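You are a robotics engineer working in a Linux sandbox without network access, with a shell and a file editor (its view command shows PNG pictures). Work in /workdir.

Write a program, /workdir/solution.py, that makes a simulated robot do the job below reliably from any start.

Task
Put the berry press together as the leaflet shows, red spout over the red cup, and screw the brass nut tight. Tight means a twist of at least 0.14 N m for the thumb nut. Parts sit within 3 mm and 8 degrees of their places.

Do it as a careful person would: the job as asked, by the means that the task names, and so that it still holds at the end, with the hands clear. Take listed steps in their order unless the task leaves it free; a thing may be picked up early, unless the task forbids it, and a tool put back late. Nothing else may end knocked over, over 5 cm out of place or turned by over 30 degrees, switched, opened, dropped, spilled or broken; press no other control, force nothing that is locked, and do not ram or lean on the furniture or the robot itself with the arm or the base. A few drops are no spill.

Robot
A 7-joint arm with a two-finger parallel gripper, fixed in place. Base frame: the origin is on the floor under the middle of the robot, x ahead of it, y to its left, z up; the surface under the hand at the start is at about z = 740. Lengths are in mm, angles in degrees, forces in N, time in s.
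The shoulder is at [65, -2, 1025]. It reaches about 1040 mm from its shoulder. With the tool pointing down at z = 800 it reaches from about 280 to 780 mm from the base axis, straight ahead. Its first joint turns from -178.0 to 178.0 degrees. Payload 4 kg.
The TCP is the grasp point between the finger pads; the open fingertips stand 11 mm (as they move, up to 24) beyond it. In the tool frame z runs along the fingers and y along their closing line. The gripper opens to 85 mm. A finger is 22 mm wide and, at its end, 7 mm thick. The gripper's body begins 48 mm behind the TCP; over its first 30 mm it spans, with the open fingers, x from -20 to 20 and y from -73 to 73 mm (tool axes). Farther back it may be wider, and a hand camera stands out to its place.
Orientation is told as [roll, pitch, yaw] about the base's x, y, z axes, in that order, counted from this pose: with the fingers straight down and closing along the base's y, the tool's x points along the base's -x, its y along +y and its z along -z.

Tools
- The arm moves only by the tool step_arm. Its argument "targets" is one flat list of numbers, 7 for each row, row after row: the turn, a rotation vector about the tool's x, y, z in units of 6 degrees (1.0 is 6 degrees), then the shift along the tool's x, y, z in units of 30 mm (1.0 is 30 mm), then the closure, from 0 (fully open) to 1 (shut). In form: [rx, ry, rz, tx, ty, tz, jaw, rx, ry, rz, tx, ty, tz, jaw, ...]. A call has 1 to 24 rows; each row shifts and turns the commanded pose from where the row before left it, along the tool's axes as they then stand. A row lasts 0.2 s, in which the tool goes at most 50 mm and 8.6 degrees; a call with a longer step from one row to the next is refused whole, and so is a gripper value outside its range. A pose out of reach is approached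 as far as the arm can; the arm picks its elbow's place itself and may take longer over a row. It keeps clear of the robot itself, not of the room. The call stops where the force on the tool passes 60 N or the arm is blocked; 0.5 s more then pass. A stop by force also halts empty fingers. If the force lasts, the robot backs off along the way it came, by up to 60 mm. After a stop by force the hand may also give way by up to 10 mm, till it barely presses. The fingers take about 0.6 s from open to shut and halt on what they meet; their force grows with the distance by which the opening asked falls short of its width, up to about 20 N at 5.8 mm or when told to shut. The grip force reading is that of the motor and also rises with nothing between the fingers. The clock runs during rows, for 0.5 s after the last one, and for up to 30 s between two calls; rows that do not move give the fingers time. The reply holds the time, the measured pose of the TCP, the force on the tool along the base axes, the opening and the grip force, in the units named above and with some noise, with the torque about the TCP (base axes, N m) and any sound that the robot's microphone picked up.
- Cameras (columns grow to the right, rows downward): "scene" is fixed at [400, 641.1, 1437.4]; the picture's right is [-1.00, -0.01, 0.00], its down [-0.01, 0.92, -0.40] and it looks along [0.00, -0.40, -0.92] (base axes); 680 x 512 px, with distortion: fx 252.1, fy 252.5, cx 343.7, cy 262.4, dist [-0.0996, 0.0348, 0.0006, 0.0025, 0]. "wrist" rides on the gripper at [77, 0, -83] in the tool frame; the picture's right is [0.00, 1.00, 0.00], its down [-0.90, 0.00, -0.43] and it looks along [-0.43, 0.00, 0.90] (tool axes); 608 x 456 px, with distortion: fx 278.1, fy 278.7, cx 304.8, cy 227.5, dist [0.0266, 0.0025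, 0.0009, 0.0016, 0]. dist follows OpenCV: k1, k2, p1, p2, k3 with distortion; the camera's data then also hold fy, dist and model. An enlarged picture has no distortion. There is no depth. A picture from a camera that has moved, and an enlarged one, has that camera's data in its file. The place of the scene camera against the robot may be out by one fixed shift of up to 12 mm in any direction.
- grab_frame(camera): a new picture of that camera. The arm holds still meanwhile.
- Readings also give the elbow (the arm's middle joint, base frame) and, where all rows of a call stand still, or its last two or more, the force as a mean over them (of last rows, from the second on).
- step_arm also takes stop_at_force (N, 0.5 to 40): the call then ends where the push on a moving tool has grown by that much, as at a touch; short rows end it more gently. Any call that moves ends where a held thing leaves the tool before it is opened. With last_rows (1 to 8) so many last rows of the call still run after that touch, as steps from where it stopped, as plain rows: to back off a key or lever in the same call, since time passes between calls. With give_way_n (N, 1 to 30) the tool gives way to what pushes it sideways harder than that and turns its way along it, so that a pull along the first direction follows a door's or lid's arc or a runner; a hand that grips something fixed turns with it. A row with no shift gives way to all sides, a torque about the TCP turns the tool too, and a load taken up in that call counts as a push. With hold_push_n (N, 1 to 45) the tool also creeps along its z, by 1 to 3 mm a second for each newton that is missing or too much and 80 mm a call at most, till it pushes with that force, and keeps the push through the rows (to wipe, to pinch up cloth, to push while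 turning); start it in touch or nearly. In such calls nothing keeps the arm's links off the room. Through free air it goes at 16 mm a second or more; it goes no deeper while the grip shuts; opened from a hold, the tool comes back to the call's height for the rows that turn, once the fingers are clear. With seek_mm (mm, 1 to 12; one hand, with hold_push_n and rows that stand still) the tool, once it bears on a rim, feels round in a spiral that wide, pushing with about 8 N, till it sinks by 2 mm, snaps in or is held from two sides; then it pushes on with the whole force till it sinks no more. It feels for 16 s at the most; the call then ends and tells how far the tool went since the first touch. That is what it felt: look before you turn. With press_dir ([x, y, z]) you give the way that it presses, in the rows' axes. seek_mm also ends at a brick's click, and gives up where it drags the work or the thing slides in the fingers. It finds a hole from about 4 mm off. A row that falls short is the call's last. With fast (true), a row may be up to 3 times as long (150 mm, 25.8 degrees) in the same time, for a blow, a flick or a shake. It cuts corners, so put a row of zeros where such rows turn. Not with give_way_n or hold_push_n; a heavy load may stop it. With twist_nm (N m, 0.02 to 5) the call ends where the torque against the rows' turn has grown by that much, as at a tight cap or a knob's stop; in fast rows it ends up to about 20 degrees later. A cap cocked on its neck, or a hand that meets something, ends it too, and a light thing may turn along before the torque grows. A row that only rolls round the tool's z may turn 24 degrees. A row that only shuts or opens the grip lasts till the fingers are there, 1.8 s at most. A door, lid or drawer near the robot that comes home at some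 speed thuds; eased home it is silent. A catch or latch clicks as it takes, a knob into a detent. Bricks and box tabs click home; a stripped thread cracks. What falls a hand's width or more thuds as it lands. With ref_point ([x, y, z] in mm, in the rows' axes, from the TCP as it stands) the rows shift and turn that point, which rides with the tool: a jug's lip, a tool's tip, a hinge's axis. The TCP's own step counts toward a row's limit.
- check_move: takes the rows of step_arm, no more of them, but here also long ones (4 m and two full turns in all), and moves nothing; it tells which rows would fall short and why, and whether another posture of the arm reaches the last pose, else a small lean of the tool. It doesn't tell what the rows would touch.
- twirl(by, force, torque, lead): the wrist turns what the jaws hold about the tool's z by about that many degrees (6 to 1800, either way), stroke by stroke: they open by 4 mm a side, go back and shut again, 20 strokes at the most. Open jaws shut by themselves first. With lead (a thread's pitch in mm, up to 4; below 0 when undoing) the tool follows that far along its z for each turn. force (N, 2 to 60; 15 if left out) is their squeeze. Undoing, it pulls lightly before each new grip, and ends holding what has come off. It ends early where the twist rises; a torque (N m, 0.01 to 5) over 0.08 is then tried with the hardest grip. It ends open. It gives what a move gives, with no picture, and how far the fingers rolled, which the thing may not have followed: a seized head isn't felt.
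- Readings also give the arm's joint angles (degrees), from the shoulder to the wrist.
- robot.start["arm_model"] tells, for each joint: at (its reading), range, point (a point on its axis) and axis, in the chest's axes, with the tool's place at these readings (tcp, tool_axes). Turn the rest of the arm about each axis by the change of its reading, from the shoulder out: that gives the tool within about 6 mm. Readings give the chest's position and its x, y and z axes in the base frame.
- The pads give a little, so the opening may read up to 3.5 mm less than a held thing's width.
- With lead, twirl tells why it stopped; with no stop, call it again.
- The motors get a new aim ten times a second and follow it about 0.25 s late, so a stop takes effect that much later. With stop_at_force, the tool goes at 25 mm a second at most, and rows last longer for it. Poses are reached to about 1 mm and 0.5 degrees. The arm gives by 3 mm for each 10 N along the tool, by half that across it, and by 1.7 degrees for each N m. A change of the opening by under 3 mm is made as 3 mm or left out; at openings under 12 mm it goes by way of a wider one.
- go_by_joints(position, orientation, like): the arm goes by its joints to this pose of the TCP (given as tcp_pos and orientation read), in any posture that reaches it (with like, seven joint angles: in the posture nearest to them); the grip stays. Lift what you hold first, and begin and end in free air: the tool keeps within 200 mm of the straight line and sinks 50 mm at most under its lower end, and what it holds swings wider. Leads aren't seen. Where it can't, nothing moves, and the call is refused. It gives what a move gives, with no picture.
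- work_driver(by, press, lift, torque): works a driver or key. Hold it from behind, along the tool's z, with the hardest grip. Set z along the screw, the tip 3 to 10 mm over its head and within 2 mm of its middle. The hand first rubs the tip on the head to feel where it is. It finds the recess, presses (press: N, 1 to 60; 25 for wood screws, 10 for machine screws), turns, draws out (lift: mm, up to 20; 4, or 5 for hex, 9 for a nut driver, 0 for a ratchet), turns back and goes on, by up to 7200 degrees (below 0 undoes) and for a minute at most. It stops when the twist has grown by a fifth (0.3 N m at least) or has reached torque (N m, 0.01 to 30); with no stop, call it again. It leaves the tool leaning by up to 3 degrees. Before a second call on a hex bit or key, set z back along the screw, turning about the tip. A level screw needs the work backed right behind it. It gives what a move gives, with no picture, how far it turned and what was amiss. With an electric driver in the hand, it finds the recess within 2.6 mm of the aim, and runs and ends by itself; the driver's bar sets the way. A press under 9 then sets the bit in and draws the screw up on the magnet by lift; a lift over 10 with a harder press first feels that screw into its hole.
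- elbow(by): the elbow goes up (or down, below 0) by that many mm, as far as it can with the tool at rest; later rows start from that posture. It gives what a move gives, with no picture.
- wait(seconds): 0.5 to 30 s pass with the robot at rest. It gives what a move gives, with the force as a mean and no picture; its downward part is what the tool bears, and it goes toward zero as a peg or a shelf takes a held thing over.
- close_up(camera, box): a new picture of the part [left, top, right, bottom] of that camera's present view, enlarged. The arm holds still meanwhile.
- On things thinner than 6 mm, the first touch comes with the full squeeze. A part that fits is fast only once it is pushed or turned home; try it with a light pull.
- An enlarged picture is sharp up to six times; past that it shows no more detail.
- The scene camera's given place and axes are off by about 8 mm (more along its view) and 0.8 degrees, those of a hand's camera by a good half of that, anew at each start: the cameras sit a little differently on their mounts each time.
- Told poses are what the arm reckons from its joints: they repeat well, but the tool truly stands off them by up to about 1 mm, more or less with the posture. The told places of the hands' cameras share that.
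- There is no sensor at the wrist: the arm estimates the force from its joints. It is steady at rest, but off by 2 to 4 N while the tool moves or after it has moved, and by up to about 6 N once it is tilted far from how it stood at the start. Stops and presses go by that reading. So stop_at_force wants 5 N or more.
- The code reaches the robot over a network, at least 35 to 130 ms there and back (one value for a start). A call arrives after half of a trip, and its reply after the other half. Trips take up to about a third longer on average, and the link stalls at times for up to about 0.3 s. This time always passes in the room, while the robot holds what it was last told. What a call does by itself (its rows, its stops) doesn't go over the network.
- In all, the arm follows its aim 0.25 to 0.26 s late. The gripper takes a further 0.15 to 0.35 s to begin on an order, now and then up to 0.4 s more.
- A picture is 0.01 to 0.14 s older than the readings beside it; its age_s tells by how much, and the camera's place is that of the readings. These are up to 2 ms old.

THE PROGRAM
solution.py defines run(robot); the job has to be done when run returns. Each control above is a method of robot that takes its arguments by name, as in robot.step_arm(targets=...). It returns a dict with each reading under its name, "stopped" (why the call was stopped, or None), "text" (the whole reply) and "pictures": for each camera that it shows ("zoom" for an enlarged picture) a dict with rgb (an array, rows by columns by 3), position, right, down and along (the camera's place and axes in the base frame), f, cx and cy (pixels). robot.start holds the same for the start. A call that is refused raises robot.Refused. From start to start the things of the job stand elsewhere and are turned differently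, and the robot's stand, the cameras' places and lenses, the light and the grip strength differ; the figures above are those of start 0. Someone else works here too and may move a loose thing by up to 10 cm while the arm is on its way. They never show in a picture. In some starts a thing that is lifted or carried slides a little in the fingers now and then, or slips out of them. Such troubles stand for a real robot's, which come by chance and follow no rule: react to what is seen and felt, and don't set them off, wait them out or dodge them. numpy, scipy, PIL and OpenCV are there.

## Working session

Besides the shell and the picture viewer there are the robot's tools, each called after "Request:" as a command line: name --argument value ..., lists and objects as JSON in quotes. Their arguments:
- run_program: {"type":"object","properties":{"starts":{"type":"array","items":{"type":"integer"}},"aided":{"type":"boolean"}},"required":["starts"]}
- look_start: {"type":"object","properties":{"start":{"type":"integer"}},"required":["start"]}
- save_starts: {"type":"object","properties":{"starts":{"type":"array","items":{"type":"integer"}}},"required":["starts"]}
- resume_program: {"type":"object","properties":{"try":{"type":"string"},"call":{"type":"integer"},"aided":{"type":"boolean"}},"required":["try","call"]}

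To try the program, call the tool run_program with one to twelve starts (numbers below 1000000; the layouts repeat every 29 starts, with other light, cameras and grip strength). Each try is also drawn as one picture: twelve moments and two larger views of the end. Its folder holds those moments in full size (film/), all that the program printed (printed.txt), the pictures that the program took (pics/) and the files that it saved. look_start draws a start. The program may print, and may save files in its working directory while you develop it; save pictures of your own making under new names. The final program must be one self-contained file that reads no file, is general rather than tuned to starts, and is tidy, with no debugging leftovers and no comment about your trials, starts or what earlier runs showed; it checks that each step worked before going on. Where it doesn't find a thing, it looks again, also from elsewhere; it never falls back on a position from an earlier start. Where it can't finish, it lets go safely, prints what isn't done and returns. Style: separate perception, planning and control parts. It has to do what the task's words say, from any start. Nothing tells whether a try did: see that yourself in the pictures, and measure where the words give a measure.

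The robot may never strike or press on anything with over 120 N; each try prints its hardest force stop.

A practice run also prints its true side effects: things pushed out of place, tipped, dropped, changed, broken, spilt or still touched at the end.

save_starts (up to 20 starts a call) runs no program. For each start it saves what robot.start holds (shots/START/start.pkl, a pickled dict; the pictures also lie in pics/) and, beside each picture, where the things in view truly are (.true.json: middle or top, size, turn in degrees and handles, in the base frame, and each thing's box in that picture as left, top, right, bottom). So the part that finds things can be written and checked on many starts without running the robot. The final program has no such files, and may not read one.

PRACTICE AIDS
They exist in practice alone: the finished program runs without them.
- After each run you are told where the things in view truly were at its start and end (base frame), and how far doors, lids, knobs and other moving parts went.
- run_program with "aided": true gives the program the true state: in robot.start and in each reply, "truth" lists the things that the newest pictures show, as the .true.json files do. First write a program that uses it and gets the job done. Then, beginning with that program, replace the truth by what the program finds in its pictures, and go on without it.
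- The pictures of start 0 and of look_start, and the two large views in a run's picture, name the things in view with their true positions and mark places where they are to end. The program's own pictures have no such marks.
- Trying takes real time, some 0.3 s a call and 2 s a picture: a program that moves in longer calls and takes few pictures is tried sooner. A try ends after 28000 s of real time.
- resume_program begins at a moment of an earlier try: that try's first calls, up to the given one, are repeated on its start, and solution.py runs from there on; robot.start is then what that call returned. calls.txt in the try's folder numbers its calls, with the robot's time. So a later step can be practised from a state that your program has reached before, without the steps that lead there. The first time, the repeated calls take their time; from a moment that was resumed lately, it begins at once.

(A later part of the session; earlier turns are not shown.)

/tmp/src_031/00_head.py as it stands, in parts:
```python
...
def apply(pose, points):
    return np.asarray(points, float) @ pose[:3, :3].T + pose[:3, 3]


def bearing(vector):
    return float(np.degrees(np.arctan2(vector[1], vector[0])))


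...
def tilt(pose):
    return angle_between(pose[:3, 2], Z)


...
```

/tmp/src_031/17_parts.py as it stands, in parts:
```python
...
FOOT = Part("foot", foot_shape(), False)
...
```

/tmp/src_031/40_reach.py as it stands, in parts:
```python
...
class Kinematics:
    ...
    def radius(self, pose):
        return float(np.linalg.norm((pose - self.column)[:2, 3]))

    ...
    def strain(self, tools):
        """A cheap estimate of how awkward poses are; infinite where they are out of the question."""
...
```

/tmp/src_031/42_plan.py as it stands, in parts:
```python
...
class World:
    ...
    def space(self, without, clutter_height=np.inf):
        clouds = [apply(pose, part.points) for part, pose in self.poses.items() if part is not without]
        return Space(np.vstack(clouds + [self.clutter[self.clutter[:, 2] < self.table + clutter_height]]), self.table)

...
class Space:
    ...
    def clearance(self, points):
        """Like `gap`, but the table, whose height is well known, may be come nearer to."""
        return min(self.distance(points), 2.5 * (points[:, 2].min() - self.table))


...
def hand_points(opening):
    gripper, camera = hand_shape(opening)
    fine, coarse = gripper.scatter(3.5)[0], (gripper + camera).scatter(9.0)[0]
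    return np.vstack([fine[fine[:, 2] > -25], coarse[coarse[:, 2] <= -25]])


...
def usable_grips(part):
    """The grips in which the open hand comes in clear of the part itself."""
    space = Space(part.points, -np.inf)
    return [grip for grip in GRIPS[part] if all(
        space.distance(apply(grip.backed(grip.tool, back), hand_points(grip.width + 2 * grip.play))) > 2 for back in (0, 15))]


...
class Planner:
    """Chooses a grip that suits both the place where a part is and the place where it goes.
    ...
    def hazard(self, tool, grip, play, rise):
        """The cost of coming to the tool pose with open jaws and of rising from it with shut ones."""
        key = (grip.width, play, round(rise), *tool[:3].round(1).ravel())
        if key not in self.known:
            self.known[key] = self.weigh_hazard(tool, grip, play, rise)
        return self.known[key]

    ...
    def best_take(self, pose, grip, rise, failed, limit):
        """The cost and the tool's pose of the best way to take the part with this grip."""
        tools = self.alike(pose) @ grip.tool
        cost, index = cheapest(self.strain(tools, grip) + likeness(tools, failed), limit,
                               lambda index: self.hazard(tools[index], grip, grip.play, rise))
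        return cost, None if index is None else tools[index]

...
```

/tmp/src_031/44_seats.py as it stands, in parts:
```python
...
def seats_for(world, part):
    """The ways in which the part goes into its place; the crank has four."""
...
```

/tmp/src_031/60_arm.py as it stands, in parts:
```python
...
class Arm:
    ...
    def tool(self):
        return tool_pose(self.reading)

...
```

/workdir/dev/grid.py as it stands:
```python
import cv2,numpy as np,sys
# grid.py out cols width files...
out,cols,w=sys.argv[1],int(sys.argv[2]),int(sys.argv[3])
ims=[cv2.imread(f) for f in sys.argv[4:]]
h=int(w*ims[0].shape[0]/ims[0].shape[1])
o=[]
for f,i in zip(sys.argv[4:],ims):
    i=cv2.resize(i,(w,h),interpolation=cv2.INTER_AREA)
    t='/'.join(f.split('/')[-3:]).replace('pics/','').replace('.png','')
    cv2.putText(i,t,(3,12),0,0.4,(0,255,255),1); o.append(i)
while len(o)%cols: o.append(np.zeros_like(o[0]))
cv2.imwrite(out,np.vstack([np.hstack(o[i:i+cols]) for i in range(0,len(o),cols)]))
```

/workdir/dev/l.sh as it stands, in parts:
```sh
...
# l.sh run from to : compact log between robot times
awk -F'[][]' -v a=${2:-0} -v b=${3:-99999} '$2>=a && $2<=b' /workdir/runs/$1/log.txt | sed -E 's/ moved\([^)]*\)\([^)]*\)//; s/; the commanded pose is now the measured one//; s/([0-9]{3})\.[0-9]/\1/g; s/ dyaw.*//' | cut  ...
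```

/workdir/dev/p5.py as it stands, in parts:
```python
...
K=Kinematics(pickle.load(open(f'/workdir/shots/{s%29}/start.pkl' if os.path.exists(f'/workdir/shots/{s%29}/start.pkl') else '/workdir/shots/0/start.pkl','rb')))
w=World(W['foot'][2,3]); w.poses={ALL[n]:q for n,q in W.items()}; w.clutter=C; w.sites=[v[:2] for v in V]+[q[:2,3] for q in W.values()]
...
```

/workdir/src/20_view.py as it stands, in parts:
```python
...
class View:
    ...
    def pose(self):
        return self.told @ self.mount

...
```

Request:
run_program --starts '[92,96,99,100,101,102,103,104]' --aided true

```text
start 92: the program ran to its end; ended at 973 s after 484 calls; force stops 0; side effects: none; picture: runs/032_start92/film.png
truly, at the start (base frame, mm): berry press foot middle [341.0, 600.0, 854.0], turned -47.0 degrees; pulp cup middle [255.0, 504.0, 769.0], turned -27.0 degrees; juice cup middle [418.0, 239.0, 769.0], turned 107.0 degrees; press bowl middle [153.0, 774.0, 773.0], turned -22.0 degrees; cone sieve middle [124.0, 553.0, 774.0], turned -46.0 degrees; auger middle [209.0, 414.0, 794.0], turned -56.0 degrees; hopper middle [581.0, 452.0, 755.0], turned -54.0 degrees; berry press crank middle [324.0, 375.0, 762.0], turned -135.0 degrees; thumb nut middle [485.0, 366.0, 761.0], turned 84.0 degrees; drying board middle [473.0, 336.0, 763.0], turned -53.0 degrees
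truly, at the end (base frame, mm): berry press foot middle [340.0, 600.0, 854.0], turned -47.0 degrees; pulp cup middle [279.0, 666.0, 785.0], turned -44.0 degrees; juice cup middle [401.0, 534.0, 785.0], turned 89.0 degrees; press bowl middle [339.0, 601.0, 857.0], turned -47.0 degrees; cone sieve middle [340.0, 599.0, 874.0], turned -153.0 degrees; auger middle [341.0, 600.0, 898.0], turned 61.0 degrees; hopper middle [340.0, 599.0, 916.0], turned 5.0 degrees; berry press crank middle [320.0, 562.0, 957.0], turned -119.0 degrees; thumb nut middle [340.0, 600.0, 964.0], turned 82.0 degrees; drying board middle [473.0, 336.0, 763.0], turned -53.0 degrees; leaflet middle [452.0, 788.0, 873.0], turned -50.0 degrees
truly, parts that move: egg box lid turns from 0 (shut) to 150 (open) degrees: -0 at the start, -0 to -0 on the way, -0 at the end
The press is put together and its nut is tight.
None 159

start 96: the program ran to its end; ended at 1079 s after 496 calls; force stops 0; side effects: none; picture: runs/032_start96/film.png
truly, at the start (base frame, mm): berry press foot middle [314.0, 489.0, 854.0], turned 131.0 degrees; pulp cup middle [174.0, 435.0, 769.0], turned -174.0 degrees; juice cup middle [284.0, 319.0, 769.0], turned 11.0 degrees; press bowl middle [162.0, 670.0, 773.0], turned 39.0 degrees; cone sieve middle [-9.0, 670.0, 774.0], turned 136.0 degrees; auger middle [358.0, 243.0, 806.0], turned -45.0 degrees; hopper middle [482.0, 355.0, 755.0], turned 127.0 degrees; berry press crank middle [80.0, 485.0, 762.0], turned 49.0 degrees; thumb nut middle [462.0, 227.0, 749.0], turned 80.0 degrees; drying board middle [373.0, 228.0, 763.0], turned -45.0 degrees; egg box lid middle [524.0, -70.0, 814.0], turned to -0.0 degrees (shut 0.0, open 150.0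); egg box middle [523.0, -71.0, 773.0], turned 145.0 degrees
truly, at the end (base frame, mm): berry press foot middle [314.0, 489.0, 854.0], turned 132.0 degrees; pulp cup middle [375.0, 421.0, 785.0], turned 153.0 degrees; juice cup middle [255.0, 556.0, 785.0], turned -143.0 degrees; press bowl middle [316.0, 488.0, 857.0], turned 132.0 degrees; cone sieve middle [315.0, 490.0, 874.0], turned 28.0 degrees; auger middle [314.0, 489.0, 898.0], turned -81.0 degrees; hopper middle [315.0, 489.0, 916.0], turned 154.0 degrees; berry press crank middle [308.0, 531.0, 957.0], turned 99.0 degrees; thumb nut middle [314.0, 489.0, 964.0], turned 151.0 degrees; leaflet middle [457.0, 679.0, 873.0], turned -46.0 degrees; drying board middle [373.0, 228.0, 763.0], turned -45.0 degrees
truly, parts that move: egg box lid turns from 0 (shut) to 150 (open) degrees: -0 at the start, -0 to -0 on the way, -0 at the end
The press is put together and its nut is tight.
None 212

start 99: the program ran to its end; ended at 1105 s after 526 calls; force stops 0; side effects: none; picture: runs/032_start99/film.png
truly, at the start (base frame, mm): berry press foot middle [327.0, 601.0, 854.0], turned -50.0 degrees; pulp cup middle [173.0, 561.0, 769.0], turned 68.0 degrees; juice cup middle [321.0, 377.0, 769.0], turned -11.0 degrees; press bowl middle [186.0, 822.0, 773.0], turned -125.0 degrees; cone sieve middle [91.0, 633.0, 774.0], turned 25.0 degrees; auger middle [392.0, 215.0, 794.0], turned 129.0 degrees; hopper middle [506.0, 379.0, 755.0], turned -11.0 degrees; berry press crank middle [251.0, 439.0, 762.0], turned 65.0 degrees; thumb nut middle [222.0, 502.0, 749.0], turned -125.0 degrees; drying board middle [420.0, 277.0, 763.0], turned -38.0 degrees
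truly, at the end (base frame, mm): berry press foot middle [327.0, 601.0, 854.0], turned -50.0 degrees; pulp cup middle [269.0, 669.0, 785.0], turned -38.0 degrees; juice cup middle [386.0, 531.0, 785.0], turned -61.0 degrees; press bowl middle [327.0, 602.0, 857.0], turned -50.0 degrees; cone sieve middle [327.0, 601.0, 874.0], turned -73.0 degrees; auger middle [327.0, 601.0, 898.0], turned 109.0 degrees; hopper middle [328.0, 601.0, 916.0], turned 43.0 degrees; berry press crank middle [341.0, 560.0, 957.0], turned -71.0 degrees; thumb nut middle [327.0, 601.0, 964.0], turned -130.0 degrees; leaflet middle [533.0, 686.0, 873.0], turned -48.0 degrees; drying board middle [420.0, 277.0, 763.0], turned -38.0 degrees
truly, parts that move: egg box lid turns from 0 (shut) to 150 (open) degrees: -0 at the start, -0 to -0 on the way, -0 at the end
The press is put together and its nut is tight.
['it is no longer where it was'] 239

start 100: the program ran to its end; ended at 919 s after 475 calls; force stops 0; side effects: none; picture: runs/032_start100/film.png
truly, at the start (base frame, mm): berry press foot middle [307.0, 565.0, 854.0], turned -47.0 degrees; pulp cup middle [178.0, 523.0, 769.0], turned 60.0 degrees; juice cup middle [165.0, 404.0, 769.0], turned 121.0 degrees; press bowl middle [109.0, 801.0, 773.0], turned -138.0 degrees; cone sieve middle [87.0, 590.0, 774.0], turned 139.0 degrees; auger middle [336.0, 246.0, 794.0], turned 121.0 degrees; hopper middle [499.0, 386.0, 755.0], turned -24.0 degrees; berry press crank middle [-18.0, 551.0, 762.0], turned -58.0 degrees; thumb nut middle [554.0, 294.0, 749.0], turned 132.0 degrees; drying board middle [394.0, 291.0, 763.0], turned -20.0 degrees
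truly, at the end (base frame, mm): berry press foot middle [307.0, 565.0, 854.0], turned -47.0 degrees; pulp cup middle [245.0, 630.0, 785.0], turned -47.0 degrees; juice cup middle [369.0, 499.0, 785.0], turned 29.0 degrees; press bowl middle [307.0, 566.0, 857.0], turned -47.0 degrees; cone sieve middle [308.0, 565.0, 874.0], turned 124.0 degrees; auger middle [307.0, 565.0, 898.0], turned 88.0 degrees; hopper middle [308.0, 565.0, 916.0], turned 20.0 degrees; berry press crank middle [307.0, 522.0, 957.0], turned -92.0 degrees; thumb nut middle [307.0, 565.0, 964.0], turned 174.0 degrees; leaflet middle [499.0, 686.0, 873.0], turned -48.0 degrees; drying board middle [394.0, 291.0, 763.0], turned -20.0 degrees
truly, parts that move: egg box lid turns from 0 (shut) to 150 (open) degrees: -0 at the start, -0 to -0 on the way, -0 at the end
The press is put together and its nut is tight.
None 167

start 101: the program ran to its end; ended at 969 s after 482 calls; force stops 0; side effects: none; picture: runs/032_start101/film.png
truly, at the start (base frame, mm): berry press foot middle [363.0, 503.0, 854.0], turned -49.0 degrees; pulp cup middle [159.0, 516.0, 769.0], turned -35.0 degrees; juice cup middle [304.0, 321.0, 769.0], turned -148.0 degrees; press bowl middle [188.0, 703.0, 773.0], turned -130.0 degrees; cone sieve middle [33.0, 544.0, 774.0], turned -115.0 degrees; auger middle [332.0, 208.0, 794.0], turned 170.0 degrees; hopper middle [541.0, 316.0, 755.0], turned 57.0 degrees; berry press crank middle [232.0, 428.0, 762.0], turned -84.0 degrees; thumb nut middle [442.0, 271.0, 749.0], turned -100.0 degrees; green hood middle [21.0, 714.0, 765.0], turned -45.0 degrees; orange feeding bottle middle [110.0, 795.0, 799.0], turned -45.0 degrees
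truly, at the end (base frame, mm): berry press foot middle [362.0, 503.0, 854.0], turned -49.0 degrees; pulp cup middle [304.0, 571.0, 785.0], turned -144.0 degrees; juice cup middle [422.0, 435.0, 785.0], turned 148.0 degrees; press bowl middle [362.0, 504.0, 857.0], turned -49.0 degrees; cone sieve middle [363.0, 503.0, 874.0], turned 152.0 degrees; auger middle [362.0, 503.0, 898.0], turned 121.0 degrees; hopper middle [362.0, 503.0, 916.0], turned 68.0 degrees; berry press crank middle [385.0, 466.0, 957.0], turned -59.0 degrees; thumb nut middle [362.0, 503.0, 964.0], turned -73.0 degrees; leaflet middle [578.0, 622.0, 873.0], turned -45.0 degrees; drying board middle [419.0, 202.0, 763.0], turned -63.0 degrees
truly, parts that move: egg box lid turns from 0 (shut) to 150 (open) degrees: -0 at the start, -0 to -0 on the way, -0 at the end
The press is put together and its nut is tight.
None 163

start 102: the program ran to its end; ended at 1420 s after 506 calls; force stops 0; side effects: none; picture: runs/032_start102/film.png
truly, at the start (base frame, mm): berry press foot middle [435.0, 601.0, 854.0], turned -41.0 degrees; pulp cup middle [203.0, 480.0, 769.0], turned -147.0 degrees; juice cup middle [411.0, 448.0, 769.0], turned 140.0 degrees; press bowl middle [205.0, 776.0, 773.0], turned 47.0 degrees; cone sieve middle [117.0, 623.0, 774.0], turned -67.0 degrees; auger middle [472.0, 350.0, 806.0], turned -40.0 degrees; hopper middle [592.0, 431.0, 755.0], turned 147.0 degrees; berry press crank middle [297.0, 481.0, 762.0], turned 140.0 degrees; thumb nut middle [409.0, 298.0, 749.0], turned 71.0 degrees; drying board middle [489.0, 335.0, 763.0], turned -40.0 degrees; egg box lid middle [630.0, 36.0, 814.0], turned to -0.0 degrees (shut 0.0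, open 150.0); egg box middle [629.0, 35.0, 773.0], turned 145.0 degrees
truly, at the end (base frame, mm): berry press foot middle [435.0, 601.0, 854.0], turned -41.0 degrees; pulp cup middle [367.0, 660.0, 785.0], turned -139.0 degrees; juice cup middle [502.0, 543.0, 785.0], turned -156.0 degrees; press bowl middle [433.0, 602.0, 857.0], turned -41.0 degrees; cone sieve middle [434.0, 601.0, 874.0], turned -170.0 degrees; auger middle [435.0, 601.0, 898.0], turned -18.0 degrees; hopper middle [435.0, 601.0, 917.0], turned 150.0 degrees; berry press crank middle [455.0, 718.0, 753.0], turned -47.0 degrees; thumb nut middle [409.0, 298.0, 749.0], turned 71.0 degrees; leaflet middle [585.0, 762.0, 873.0], turned -45.0 degrees; drying board middle [488.0, 335.0, 763.0], turned -40.0 degrees
truly, parts that move: egg box lid turns from 0 (shut) to 150 (open) degrees: -0 at the start, -0 to -0 on the way, -0 at the end
Not done: the crank is nowhere to be seen. Still to fit: crank, nut; the nut is not known to be tight.
['the arm stopped short: out of reach', 'the arm stopped short: out of reach', 'the arm stopped short: out of reach', 'the arm stopped short: out of reach', 'the arm stopped short: out of reach', 'the arm stopped short: out of reach', 'the arm stopped short: out of reach', 'the arm stopped short: out of reach', 'the arm stopped short: out of reach', 'the arm stopped short: out of reach'] 718

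start 103: the program ran to its end; ended at 1019 s after 506 calls; force stops 0; side effects: none; picture: runs/032_start103/film.png
truly, at the start (base frame, mm): berry press foot middle [360.0, 451.0, 854.0], turned -54.0 degrees; pulp cup middle [79.0, 416.0, 769.0], turned 125.0 degrees; juice cup middle [309.0, 289.0, 769.0], turned 101.0 degrees; press bowl middle [142.0, 621.0, 773.0], turned 97.0 degrees; cone sieve middle [33.0, 506.0, 774.0], turned -136.0 degrees; auger middle [464.0, 233.0, 772.0], turned 6.0 degrees; hopper middle [549.0, 251.0, 755.0], turned -58.0 degrees; berry press crank middle [212.0, 365.0, 762.0], turned 105.0 degrees; thumb nut middle [589.0, 354.0, 749.0], turned 121.0 degrees; green hood middle [-14.0, 679.0, 765.0], turned -45.0 degrees; leaflet middle [490.0, 627.0, 873.0], turned -42.0 degrees; orange feeding bottle middle [74.0, 760.0, 799.0], turned -45.0 degrees
truly, at the end (base frame, mm): berry press foot middle [360.0, 451.0, 854.0], turned -54.0 degrees; pulp cup middle [307.0, 523.0, 785.0], turned -19.0 degrees; juice cup middle [412.0, 377.0, 785.0], turned 62.0 degrees; press bowl middle [359.0, 451.0, 857.0], turned -55.0 degrees; cone sieve middle [361.0, 450.0, 874.0], turned 109.0 degrees; auger middle [360.0, 450.0, 898.0], turned 120.0 degrees; hopper middle [361.0, 451.0, 916.0], turned -23.0 degrees; berry press crank middle [338.0, 488.0, 957.0], turned 120.0 degrees; thumb nut middle [360.0, 451.0, 964.0], turned 127.0 degrees; leaflet middle [490.0, 627.0, 873.0], turned -42.0 degrees; drying board middle [427.0, 134.0, 763.0], turned -51.0 degrees
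truly, parts that move: egg box lid turns from 0 (shut) to 150 (open) degrees: -0 at the start, -0 to -0 on the way, -0 at the end
The press is put together and its nut is tight.
None 169

start 104: the program ran to its end; ended at 1095 s after 547 calls; force stops 0; side effects: none; picture: runs/032_start104/film.png
truly, at the start (base frame, mm): berry press foot middle [350.0, 573.0, 854.0], turned 144.0 degrees; pulp cup middle [202.0, 512.0, 769.0], turned 74.0 degrees; juice cup middle [243.0, 393.0, 769.0], turned 173.0 degrees; press bowl middle [179.0, 775.0, 773.0], turned -47.0 degrees; cone sieve middle [89.0, 629.0, 774.0], turned -129.0 degrees; auger middle [397.0, 230.0, 794.0], turned -172.0 degrees; hopper middle [527.0, 408.0, 755.0], turned 43.0 degrees; berry press crank middle [18.0, 715.0, 762.0], turned 61.0 degrees; thumb nut middle [322.0, 415.0, 749.0], turned 128.0 degrees; drying board middle [444.0, 298.0, 763.0], turned -45.0 degrees
truly, at the end (base frame, mm): berry press foot middle [350.0, 573.0, 854.0], turned 144.0 degrees; pulp cup middle [423.0, 519.0, 785.0], turned 38.0 degrees; juice cup middle [278.0, 625.0, 785.0], turned 47.0 degrees; press bowl middle [351.0, 572.0, 857.0], turned 143.0 degrees; cone sieve middle [351.0, 573.0, 874.0], turned 135.0 degrees; auger middle [350.0, 573.0, 898.0], turned -88.0 degrees; hopper middle [350.0, 572.0, 916.0], turned 67.0 degrees; berry press crank middle [348.0, 616.0, 957.0], turned 92.0 degrees; thumb nut middle [350.0, 573.0, 964.0], turned 100.0 degrees; leaflet middle [463.0, 759.0, 873.0], turned -40.0 degrees; drying board middle [444.0, 298.0, 763.0], turned -45.0 degrees
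truly, parts that move: egg box lid turns from 0 (shut) to 150 (open) degrees: -0 at the start, -0 to -0 on the way, -0 at the end
The press is put together and its nut is tight.
['the arm stopped short: stopped in row 4:'] 193
```

```bash
cd /workdir; ls runs | tail -8; grep -n "PLAN crank" runs/032_start102/log.txt; awk '/PLAN hopper/{f=1} f' runs/032_start102/log.txt | sed -n '12,75p' | sed -E 's/ moved\([^)]*\)\([^)]*\)//; s/; the commanded pose is now the measured one//; s/ dyaw.*//' | cut -c1-210
```

```text
032_start100
032_start101
032_start102
032_start103
032_start104
032_start92
032_start96
032_start99
91:[568] PLAN crank c11.7 82/20>-18/20 d14 S1 play10 seat(435.1 601.7 938.0)
102:[652] PLAN crank c14.4 162/23>-107/30 d0 S3 play10 seat(435.3 601.6 938.0)
131:[711] PLAN crank c1.4 26/38>-17/65 d0 S1 play10 seat(435.3 601.6 938.0)
[536] o57 inspect hopper s0.92 c0.92 at(435.2 601.0 900.5) tilt 0.2 err(0.1 -0.3 -1.2) ttilt 0
[552] o58 inspect crank s0.90 c0.91 at(330.0 454.3 740.2) tilt 0.7 err(0.5 0.0 0.4) ttilt 0
[568] o59 locate_square auger's square s0.70 c0.45 at(432.9 603.5 841.8) tilt 0.1 err(-2.2 2.6 -2.2) ttilt 0
[568] o60 locate_square auger's square s0.67 c0.56 at(438.2 597.7 839.6) tilt 0.1 err(3.2 -3.2 -4.4) ttilt 0
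[568] o61 locate_square auger's square s0.97 c0.91 at(435.4 600.7 843.6) tilt 0.1 err(0.3 -0.2 -0.4) ttilt 0
[568] o62 locate_square auger's square s0.97 c0.91 at(435.4 600.7 843.6) tilt 0.1 err(0.3 -0.2 -0.4) ttilt 0
[568] o63 locate_square auger's square s0.97 c0.91 at(435.4 600.7 843.5) tilt 0.1 err(0.3 -0.2 -0.5) ttilt 0
[568] o64 locate_square auger's square s0.97 c0.91 at(435.3 600.7 843.6) tilt 0.1 err(0.3 -0.2 -0.4) ttilt 0
[568] PLAN crank c11.7 82/20>-18/20 d14 S1 play10 seat(435.1 601.7 938.0)
[587] o65 approach crank s0.93 c0.98 at(329.9 453.9 740.7) tilt 0.7 err(0.4 -0.4 0.9) ttilt 0
[589] o66 approach crank s0.89 c0.93 at(330.1 453.8 740.7) tilt 0.7 err(0.6 -0.4 0.9) ttilt 0
[592]   shut 26.0
[595] o67 watch crank s0.91 c0.92 at(329.9 454.6 790.4) tilt 0.5 err(0.3 0.2 -0.4) ttilt 0
[606] o68 sight auger's square s0.93 c1.00 at(434.9 600.7 843.6) tilt 0.1 err(-0.2 -0.2 -0.4) ttilt 0
[606] o69 watch crank s0.91 c0.95 at(426.9 557.1 989.8) tilt 0.5 err(0.1 -0.1 -0.5) ttilt 0
[610] o70 watch crank s0.90 c0.93 at(434.9 601.9 957.3) tilt 0.7 err(-0.1 -0.4 0.3) ttilt 0
[611] o71 watch crank s0.90 c0.91 at(434.4 601.7 951.8) tilt 0.4 err(-0.5 -0.5 0.6) ttilt 0
[628] o72 inspect crank s0.90 c0.95 at(435.3 601.5 942.9) tilt 8.2 err(0.2 0.4 -0.4) ttilt 8
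[652] o73 inspect foot s0.80 c0.76 at(435.3 601.6 740.9) tilt 0.0 err(0.3 0.6 0.7) ttilt 0
[652] PLAN crank c14.4 162/23>-107/30 d0 S3 play10 seat(435.3 601.6 938.0)
[656]    go_by_joints (83 48 -27 48 62 98 -103) -> (64 39 -3 51 15 72 152) (164.5 143.9) 13.5 
[671] o74 approach crank s0.92 c0.81 at(435.5 601.3 943.6) tilt 8.2 err(0.3 0.2 0.4) ttilt 8
[673] o75 approach crank s0.96 c0.77 at(435.5 601.3 943.5) tilt 8.2 err(0.4 0.2 0.3) ttilt 8
[676]   shut 26.0
[678] o76 watch crank s0.96 c0.73 at(435.0 600.1 950.8) tilt 8.6 err(-0.1 -0.9 0.3) ttilt 8
[681]   follow False  off(-6.0 -0.5 1.7) 44.1deg at (435 594 979) F (-0.9 0.5 -0.6) w 26.0 (27 77 -110 61 90 88 175)  ['out of reach, approached as far as the arm can: row 7 (row 7: joint 7 at its end (1 is at 
[681] MISHAP the arm stopped short: out of reach
[682]   shut 26.0
[683]   follow False  off(0.0 -0.6 -29.4) 0.4deg at (435 594 986) F (0.3 1.0 -2.7) w 26.0 (27 76 -110 60 90 88 175)  ['out of reach, approached as far as the arm can: row 2 (row 2: joint 7 at its end (1 is at t
[683] MISHAP the arm stopped short: out of reach
[686]   follow False  off(2.0 3.7 -10.4) 0.5deg at (435 567 1038) F (-1.4 0.5 -2.2) w 40.9 (26 74 -116 59 90 95 175)  ['out of reach, approached as far as the arm can: row 6 (row 6: joint 7 at its end (1 is at 
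[686] MISHAP the arm stopped short: out of reach
[687]   follow False  off(0.9 -0.8 -27.5) 0.6deg at (436 566 1042) F (-1.7 -0.7 -0.7) w 40.9 (26 73 -117 59 90 95 175)  ['out of reach, approached as far as the arm can: row 1 (row 1: joint 7 at its end (1 is a
[687] MISHAP the arm stopped short: out of reach
[688]   follow False  off(-0.3 0.0 -23.5) 0.1deg at (435 566 1046) F (-0.2 -0.3 -2.8) w 40.9 (27 73 -117 58 90 96 175)  ['out of reach, approached as far as the arm can: row 1 (row 1: joint 7 at its end (1 is a
[688] MISHAP the arm stopped short: out of reach
[688]   follow False  off(1.0 -1.1 -19.4) 0.5deg at (436 565 1051) F (0.4 0.2 -1.0) w 40.9 (27 73 -118 58 91 97 175)  ['out of reach, approached as far as the arm can: row 1 (row 1: joint 7 at its end (1 is at 
[688] MISHAP the arm stopped short: out of reach
[689]   follow False  off(0.0 0.0 -15.7) 0.0deg at (436 565 1054) F (-1.7 2.4 -2.6) w 40.9 (27 72 -118 58 91 97 175)  ['out of reach, approached as far as the arm can: row 1 (row 1: joint 7 at its end (1 is at 
[689] MISHAP the arm stopped short: out of reach
[690]   follow False  off(0.5 -1.1 -11.7) 0.7deg at (437 564 1058) F (-2.0 -0.5 -0.9) w 40.9 (27 72 -118 56 90 97 176)  ['out of reach, approached as far as the arm can: row 1 (row 1: joint 7 at its end (1 is a
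[690] MISHAP the arm stopped short: out of reach
[691]   follow False  off(0.3 -0.3 -7.7) 0.4deg at (437 564 1062) F (-1.3 0.5 -2.6) w 40.9 (28 72 -118 56 90 97 175)  ['out of reach, approached as far as the arm can: row 1 (row 1: joint 7 at its end (1 is at 
[691] MISHAP the arm stopped short: out of reach
[691]   follow False  off(0.9 -1.5 -3.7) 0.0deg at (438 562 1066) F (-0.8 0.5 -1.8) w 40.9 (27 71 -118 56 90 98 176)  ['out of reach, approached as far as the arm can: row 1 (row 1: joint 7 at its end (1 is at 
[691] MISHAP the arm stopped short: out of reach
[693]    go_by_joints (27 71 -118 55 90 98 176) -> (72 27 -3 72 1 57 86) (206.4 101.8) 5.8 
[711] o77 inspect crank s0.89 c0.95 at(438.5 602.1 959.3) tilt 27.1 err(0.8 0.6 -0.7) ttilt 27
[711] PLAN crank c1.4 26/38>-17/65 d0 S1 play10 seat(435.3 601.6 938.0)
[745] o78 approach crank s0.96 c0.96 at(438.4 602.1 959.3) tilt 27.1 err(0.7 0.7 -0.7) ttilt 27
[747] o79 approach crank s0.97 c0.98 at(438.0 602.1 959.3) tilt 27.1 err(0.5 0.6 -0.7) ttilt 27
[751]   shut 23.6
[752] o80 watch crank s0.97 c0.90 at(438.1 601.9 967.7) tilt 27.0 err(0.9 0.5 0.8) ttilt 27
[756] o81 watch crank s0.98 c0.99 at(435.2 601.8 957.7) tilt 0.1 err(0.4 -0.3 0.2) ttilt 1
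[758] o82 watch crank s0.98 c0.98 at(436.1 603.3 945.7) tilt 0.1 err(0.5 -0.1 -2.8) ttilt 5
[762]   sound ['heard: thud']
[765]    go_by_joints (86 30 26 99 -68 -16 45) -> (57 26 1 77 -2 45 3) (59.8 37.4) 4.0 
[777] o83 inspect crank s0.53 c0.52 at(450.7 643.6 1005.3) tilt 147.5 err(20.0 -83.9 212.5) ttilt 90
[824] o84 inspect crank s0.46 c0.47 at(460.2 666.6 934.8) tilt 23.2 err(23.2 -81.8 213.7) ttilt 90
[878] detect crank 3 ['0.50(604 618)', '0.47(397 834)', '0.46(449 776)']
[901] o85 inspect crank s0.57 c0.34 at(601.5 626.0 747.9) tilt 6.7 err(173.7 -123.3 18.1) ttilt 90
[945] o86 inspect crank s0.57 c0.35 at(600.8 626.4 749.2) tilt 8.0 err(172.5 -123.4 19.5) ttilt 90
[989] o87 inspect crank s0.47 c0.77 at(403.3 831.2 750.5) tilt 100.5 err(-44.8 66.5 -8.5) ttilt 90
[1033] o88 inspect crank s0.51 c0.80 at(401.7 823.5 762.9) tilt 107.4 err(-42.1 63.1 -8.7) ttilt 90
```

```bash
cd /workdir; python dev/grid.py view/g.jpg 3 620 runs/032_start102/o070_*.jpg runs/032_start102/o072_*.jpg runs/032_start102/o079_*.jpg runs/032_start102/o080_*.jpg runs/032_start102/o081_*.jpg runs/032_start102/o082_*.jpg runs/032_start102/o083_*.jpg runs/032_start102/o087_*.jpg runs/032_start102/film/$(ls runs/032_start102/film | tail -1); awk '/o88 inspect/{f=1} f' runs/032_start102/log.txt | sed -E 's/ moved\([^)]*\)\([^)]*\)//; s/ dyaw.*//' | cut -c1-170 | head -30; grep -n "75[2-9]\.\|76[0-5]\." runs/032_start102/calls.txt | cut -c1-200 | head -20
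```

```text
[1033] o88 inspect crank s0.51 c0.80 at(401.7 823.5 762.9) tilt 107.4 err(-42.1 63.1 -8.7) ttilt 90
[1116] detect drying board 8 ['0.74(488 336)', '0.47(337 261)', '0.46(498 67)']
[1116] detect crank 8 ['0.48(663 560)', '0.47(428 799)', '0.45(788 679)']
[1116] detect nut 8 ['0.78(410 298)', '0.33(522 114)', '0.31(-107 711)']
[1147] o89 inspect crank s0.53 c0.37 at(670.3 567.7 734.5) tilt 8.6 err(183.5 -123.1 4.2) ttilt 90
[1194] o90 inspect crank s0.68 c0.51 at(657.9 555.0 747.4) tilt 89.7 err(188.9 -117.5 -4.5) ttilt 90
[1235] o91 inspect crank s0.57 c0.80 at(422.6 788.9 748.7) tilt 72.0 err(-47.7 111.2 15.9) ttilt 90
[1280] o92 inspect crank s0.51 c0.62 at(427.3 785.0 747.2) tilt 71.7 err(-41.8 112.0 0.5) ttilt 90
[1319] o93 inspect crank s0.40 c0.44 at(855.6 716.5 773.3) tilt 91.8 err(355.9 -11.8 7.7) ttilt 90
[1354] o94 inspect crank s0.55 c0.54 at(452.0 779.7 744.0) tilt 8.1 err(24.0 30.0 14.0) ttilt 90
[1389] o95 inspect crank s0.58 c0.55 at(450.5 779.3 746.6) tilt 7.9 err(22.5 29.6 16.7) ttilt 90
373:373 755.4 s step_arm
374:374 756.4 s step_arm
375:375 756.4 s close_up
376:376 757.8 s step_arm
377:377 757.9 s close_up
378:378 759.0 s step_arm
379:379 760.1 s step_arm
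380:380 762.3 s step_arm
381:381 763.7 s step_arm
382:382 765.1 s step_arm
```

View /workdir/view/g.jpg

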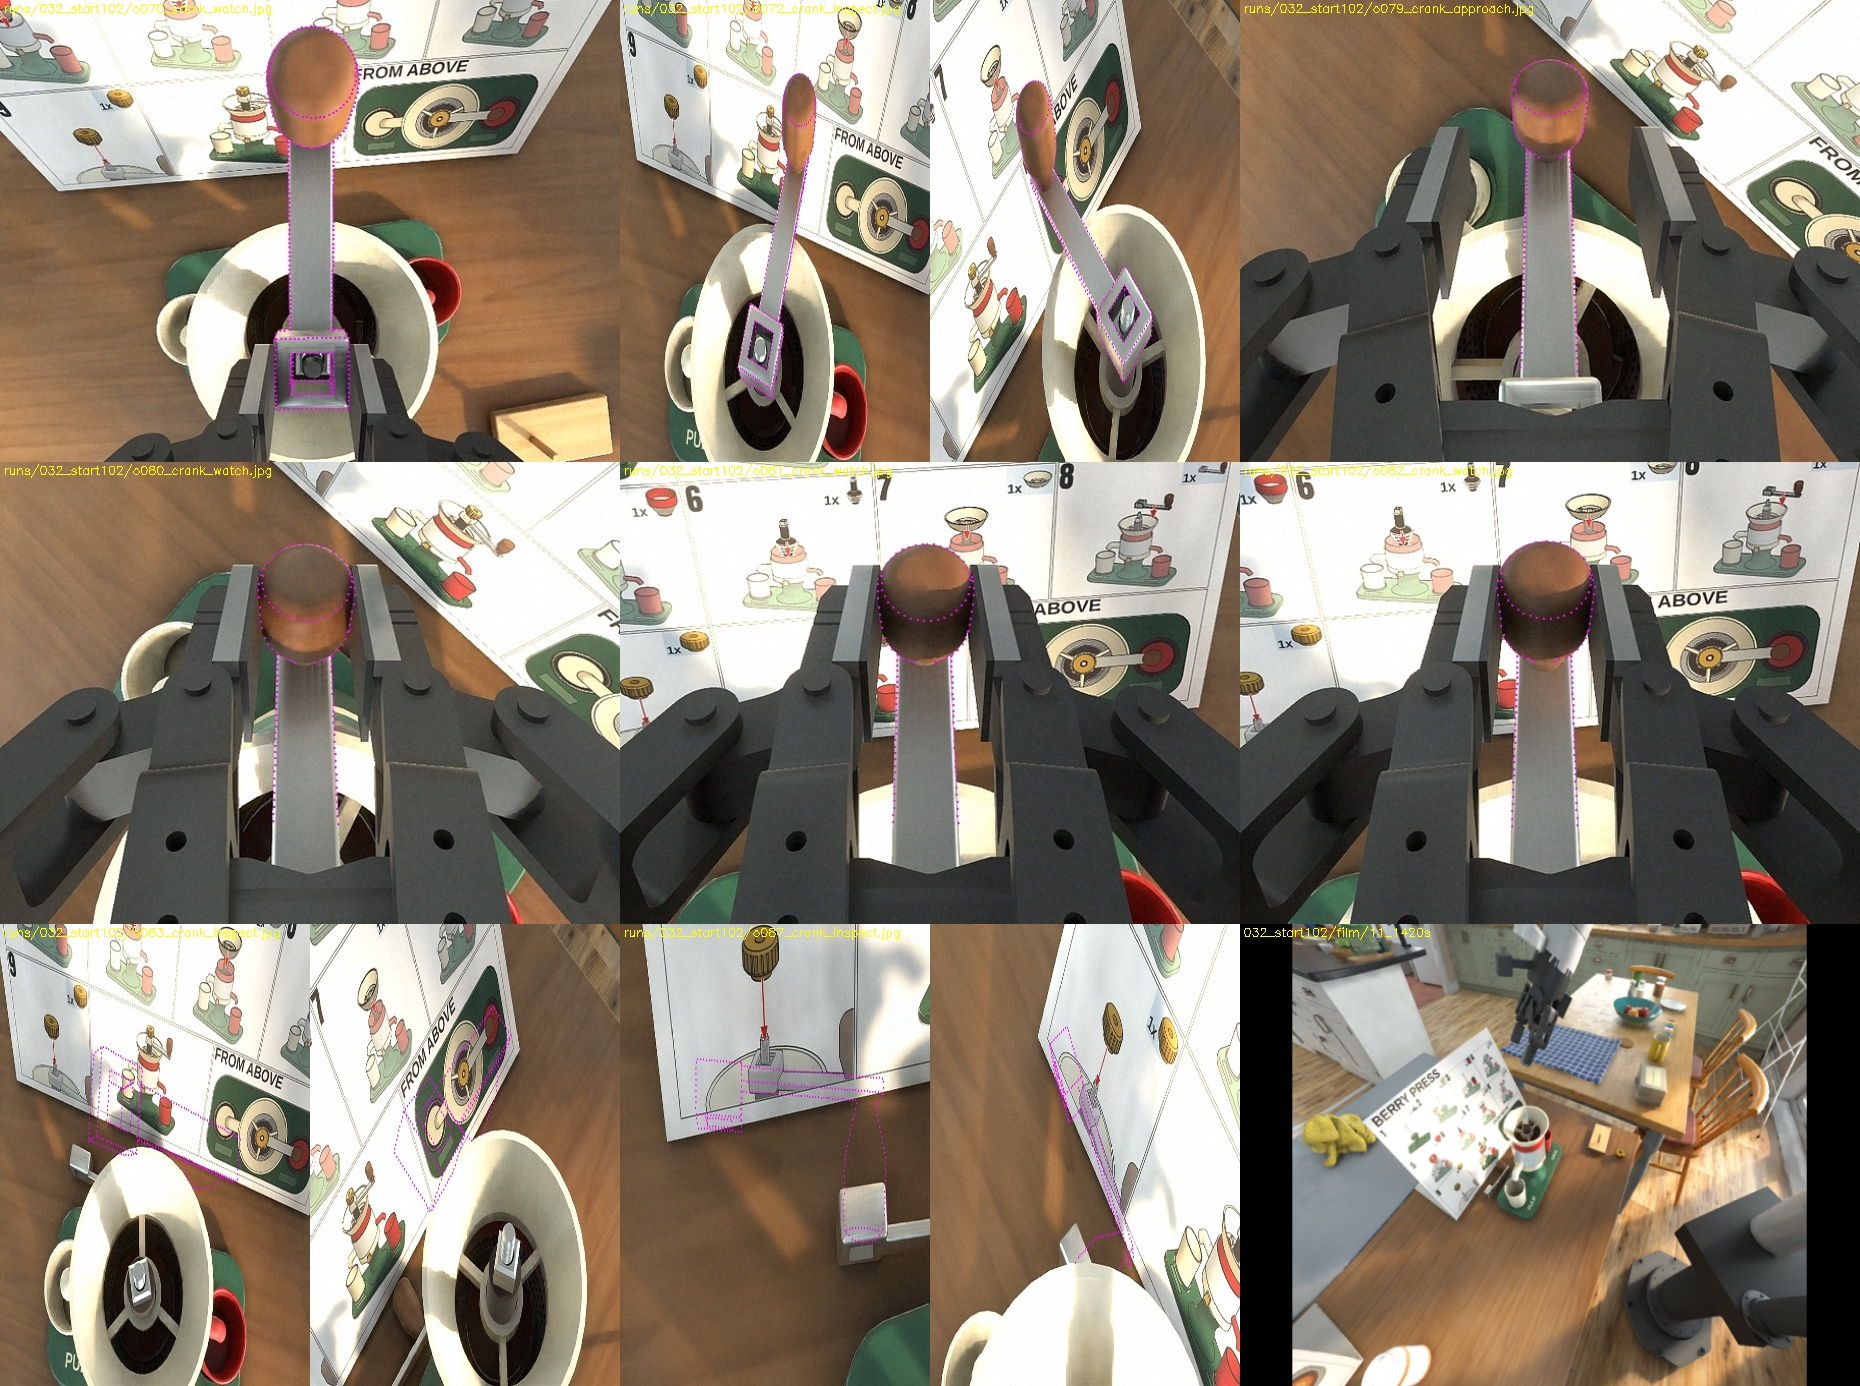

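```bash
cd /workdir; cat dev/p5.py; ls runs/032_start102/w*.pkl | tr '\n' ' '; grep -h "PLAN" runs/03[012]*/log.txt runs/028*/log.txt | grep -v " d0 " | awk '{print $3, $(NF-5)}' | sort | uniq -c
```

```text
"""Why is there no plan? run w-index partname"""
exec(open('/workdir/dev/sv.py').read())
from collections import Counter
run,k,name=sys.argv[1:4]; s=int(run.split('start')[1])
W,C,V=pickle.load(open(f'/workdir/runs/{run}/w{int(k):03d}.pkl','rb'))
import os
K=Kinematics(pickle.load(open(f'/workdir/shots/{s%29}/start.pkl' if os.path.exists(f'/workdir/shots/{s%29}/start.pkl') else '/workdir/shots/0/start.pkl','rb')))
w=World(W['foot'][2,3]); w.poses={ALL[n]:q for n,q in W.items()}; w.clutter=C; w.sites=[v[:2] for v in V]+[q[:2,3] for q in W.values()]
part=[p for p in PLACES if p.name.startswith(name)][0]; pose=w.poses[part]
print('pose',pose[:3,3].round(),'tilt',round(tilt(pose)),'axis bearing',round(bearing(pose[:3,2])),'polar',round(K.bearing(pose)),round(K.radius(pose)),'gap',w.space(part,0).distance(apply(pose,part.points)),w.space(part).distance(apply(pose,part.points)))
print({p.name[:5]:tuple((q-pose)[:2,3].round().astype(int).tolist()) for p,q in w.poses.items()})
pl=Planner(K,w,part,0); n=0
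for g in usable_grips(part):
    c,t=pl.best_take(pose,g,50,[],np.inf)
    if t is not None:
        n+=1
        print(' take',g.width,g.play,f'{c:.1f}',f'{wrap(bearing(t[:3,0])-K.bearing(t)):.0f}/{180-tilt(t):.0f}',end=';') if n<12 else 0
print('\ntakes',n,'of',len(usable_grips(part)),'rests',len(table_seats(w,part)))
t=time.time(); p=choose_plan(K,w,part,[]); print(p and (p.seat.pose[:3,3].round(),tilt(p.seat.pose)),time.time()-t)
runs/032_start102/w002.pkl runs/032_start102/w010.pkl runs/032_start102/w018.pkl runs/032_start102/w029.pkl runs/032_start102/w038.pkl runs/032_start102/w047.pkl runs/032_start102/w064.pkl runs/032_start102/w073.pkl runs/032_start102/w077.pkl       1 auger d8
      1 bowl d36
      1 bowl d4
      1 crank d14
      1 crank d4
     27 sieve d8
```

```bash
cd /workdir; cat > dev/p7.py <<'E'
src=open('/workdir/dev/p5.py').read().split("print('pose'")[0]; exec(src)
print(K.points[1].round(),K.radius(w.poses[FOOT]))
pl=Planner(K,w,part,np.inf,4); seats=seats_for(w,part)
for g in usable_grips(part)[:int(sys.argv[4])]:
    c,t=pl.best_take(pose,g,50,[],np.inf); s=f'{bearing(g.tool[:3,0]):.0f}/{180-tilt(g.tool):.0f} p{g.play} c{g.cost:.1f} take {c:.1f} |'
    for seat in seats:
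        T=seat.pose@g.tool; gap=min(pl.space.clearance(apply(T,hand_points(o))) for o in (g.width,g.width+14))
        s+=f' [{K.strain(T):.1f} g{gap:.0f} h{pl.hazard(T,g,7,seat.entry):.1f}]'
    print(s)
E
OMP_NUM_THREADS=1 python dev/p7.py 032_start102 64 crank 30; grep -h -B3 -A14 "PLAN bowl.*d36" runs/03*/log.txt | cut -c1-120 | grep "PLAN\|MISH"
```

```text
[  65.   -2. 1025.] 709.2861078247929
-0/0 p10 c0.0 take 1.6 | [inf g3 hinf] [inf g4 hinf] [inf g3 hinf] [inf g4 hinf]
180/0 p10 c0.0 take 2.4 | [inf g3 hinf] [inf g4 hinf] [inf g3 hinf] [inf g4 hinf]
-0/0 p5 c2.5 take 1.6 | [inf g3 hinf] [inf g4 hinf] [inf g3 hinf] [inf g4 hinf]
180/0 p5 c2.5 take 2.4 | [inf g3 hinf] [inf g4 hinf] [inf g3 hinf] [inf g4 hinf]
-0/10 p10 c1.0 take 2.3 | [0.9 g3 hinf] [inf g4 hinf] [inf g3 hinf] [inf g4 hinf]
180/10 p10 c1.0 take 3.3 | [inf g3 hinf] [inf g4 hinf] [0.9 g3 hinf] [inf g4 hinf]
-0/10 p5 c3.5 take 2.3 | [0.9 g3 hinf] [inf g4 hinf] [inf g3 hinf] [inf g4 hinf]
180/10 p5 c3.5 take 3.3 | [inf g3 hinf] [inf g4 hinf] [0.9 g3 hinf] [inf g4 hinf]
-0/10 p10 c1.0 take 2.2 | [inf g1 hinf] [inf g4 hinf] [7.2 g3 hinf] [inf g4 hinf]
180/10 p10 c1.0 take 3.3 | [7.2 g3 hinf] [inf g4 hinf] [inf g1 hinf] [inf g4 hinf]
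-0/10 p5 c3.5 take 2.2 | [inf g1 hinf] [inf g4 hinf] [7.2 g3 hinf] [inf g4 hinf]
180/10 p5 c3.5 take 3.3 | [7.2 g3 hinf] [inf g4 hinf] [inf g1 hinf] [inf g4 hinf]
-0/20 p10 c2.0 take 1.8 | [0.1 g3 hinf] [3.7 g4 hinf] [inf g2 hinf] [inf g4 hinf]
180/20 p10 c2.0 take 2.9 | [inf g2 hinf] [inf g4 hinf] [0.1 g3 hinf] [3.7 g4 hinf]
-0/20 p5 c4.5 take 1.8 | [0.1 g3 hinf] [3.7 g4 hinf] [inf g2 hinf] [inf g4 hinf]
180/20 p5 c4.5 take 2.9 | [inf g2 hinf] [inf g4 hinf] [0.1 g3 hinf] [3.7 g4 hinf]
-0/20 p10 c6.0 take 1.8 | [inf g1 hinf] [inf g4 hinf] [6.4 g3 hinf] [5.4 g4 hinf]
180/20 p10 c6.0 take 2.8 | [6.4 g3 hinf] [5.4 g4 hinf] [inf g1 hinf] [inf g4 hinf]
-0/20 p5 c8.5 take 1.8 | [inf g1 hinf] [inf g4 hinf] [6.4 g3 hinf] [5.4 g4 hinf]
180/20 p5 c8.5 take 2.8 | [6.4 g3 hinf] [5.4 g4 hinf] [inf g1 hinf] [inf g4 hinf]
-0/30 p10 c3.0 take 4.0 | [0.1 g3 hinf] [2.6 g4 h6.8] [inf g1 hinf] [inf g4 hinf]
180/30 p10 c3.0 take 6.1 | [inf g1 hinf] [inf g4 hinf] [0.1 g3 hinf] [2.6 g4 h6.8]
-0/30 p5 c5.5 take 4.0 | [0.1 g3 hinf] [2.6 g4 h6.8] [inf g1 hinf] [inf g4 hinf]
180/30 p5 c5.5 take 6.1 | [inf g1 hinf] [inf g4 hinf] [0.1 g3 hinf] [2.6 g4 h6.8]
-0/30 p10 c7.0 take 4.3 | [inf g0 hinf] [inf g4 hinf] [6.4 g3 hinf] [4.2 g4 h6.9]
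180/30 p10 c7.0 take 5.7 | [6.4 g3 hinf] [4.2 g4 h6.9] [inf g0 hinf] [inf g4 hinf]
-0/30 p5 c9.5 take 4.3 | [inf g0 hinf] [inf g4 hinf] [6.4 g3 hinf] [4.2 g4 h6.9]
180/30 p5 c9.5 take 5.7 | [6.4 g3 hinf] [4.2 g4 h6.9] [inf g0 hinf] [inf g4 hinf]
90/0 p10 c3.0 take inf | [inf g4 hinf] [inf g3 hinf] [inf g4 hinf] [inf g3 hinf]
-90/0 p10 c3.0 take 0.0 | [inf g4 hinf] [inf g3 hinf] [inf g4 hinf] [inf g3 hinf]
```

```bash
cd /workdir; grep -B8 -A8 "MISHAP" runs/032_start104/log.txt | sed -E 's/ moved\([^)]*\)\([^)]*\)//; s/ dyaw.*//' | cut -c1-330; grep -B3 -A6 "MISHAP" runs/032_start99/log.txt | sed -E 's/ moved\([^)]*\)\([^)]*\)//; s/ dyaw.*//' | cut -c1-150
```

```text
[680] o77 inspect crank s0.89 c0.94 at(351.5 572.0 938.6) tilt 5.4 err(1.4 -1.2 0.1) ttilt 4
[690] o78 inspect nut s0.82 c0.96 at(323.5 413.4 739.8) tilt 0.7 err(1.5 -1.5 0.3) ttilt 0
[690] PLAN nut c0.0 18/7>6/8 d0 S0 play10 seat(351.6 571.9 962.0)
[702] o79 approach nut s0.80 c0.99 at(323.2 413.8 740.1) tilt 0.7 err(1.1 -1.1 0.6) ttilt 0
[704] o80 approach nut s0.83 c0.95 at(322.9 414.0 740.1) tilt 0.7 err(0.9 -0.8 0.6) ttilt 0
[707]   shut 29.7
[710] o81 watch nut s0.89 c0.97 at(323.4 414.2 790.5) tilt 0.6 err(1.3 -0.8 0.0) ttilt 0
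[712]   follow False  off(-0.3 0.5 0.4) 0.2deg at (322 412 900) F (1.7 -0.1 -0.8) w 0.0 (54 28 -3 99 -2 46 20) stopped in row 4: the held thing left the tool; the commanded pose is now the measured one ['heard: thud']
[712] MISHAP the arm stopped short: stopped in row 4: the held thing left the tool; the commanded pose is now the measured one
[712]   shut 0.0
[728] o82 inspect nut s0.03 c0.00 at(330.4 420.2 745.7) tilt 171.7 err(4.4 99.6 -12.7) ttilt 0
[761] detect nut 3 ['0.73(327 322)', '0.37(525 643)']
[774] o83 inspect nut s0.80 c0.96 at(327.5 320.2 740.0) tilt 0.3 err(1.4 -1.8 0.5) ttilt 0
[774] PLAN nut c0.0 85/8>6/8 d0 S0 play10 seat(351.6 571.9 962.0)
[785] o84 approach nut s0.80 c0.99 at(327.5 321.5 740.0) tilt 0.3 err(1.4 -0.5 0.5) ttilt 0
[787] o85 approach nut s0.83 c0.98 at(327.4 321.6 740.0) tilt 0.3 err(1.4 -0.4 0.5) ttilt 0
[791]   shut 29.7
[248] PLAN bowl c2.5 -39/40>52/40 d0 S0 play9 seat(328.6 599.9 824.0)
[266] o19 approach bowl s0.96 c0.99 at(186.6 821.3 740.2) tilt 0.2 err(1.3 0.3 0.4) ttilt 0
[268] o20 approach bowl s0.11 c0.46 at(186.8 822.0 740.2) tilt 0.2 err(-42.5 -32.0 0.4) ttilt 0
[270] MISHAP it is no longer where it was
[273]    go_by_joints (83 58 -37 28 66 78 -60) -> (80 29 -2 73 1 47 -1) (125.7 42.2) 4.1 
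[284] o21 inspect bowl s0.25 c0.36 at(155.6 846.9 772.4) tilt 94.3 err(-46.9 -26.6 -1.9) ttilt 0
[333] detect bowl 3 ['0.88(231 852)', '0.37(264 650)', '0.36(-13 988)']
[356] o22 inspect bowl s0.98 c0.97 at(232.0 853.1 739.9) tilt 0.2 err(2.6 -0.8 0.1) ttilt 0
[356] PLAN bowl c2.5 -35/40>52/40 d0 S0 play9 seat(328.6 599.9 824.0)
[371] o23 approach bowl s0.99 c0.98 at(230.8 854.2 740.1) tilt 0.2 err(1.5 0.3 0.3) ttilt 0
```

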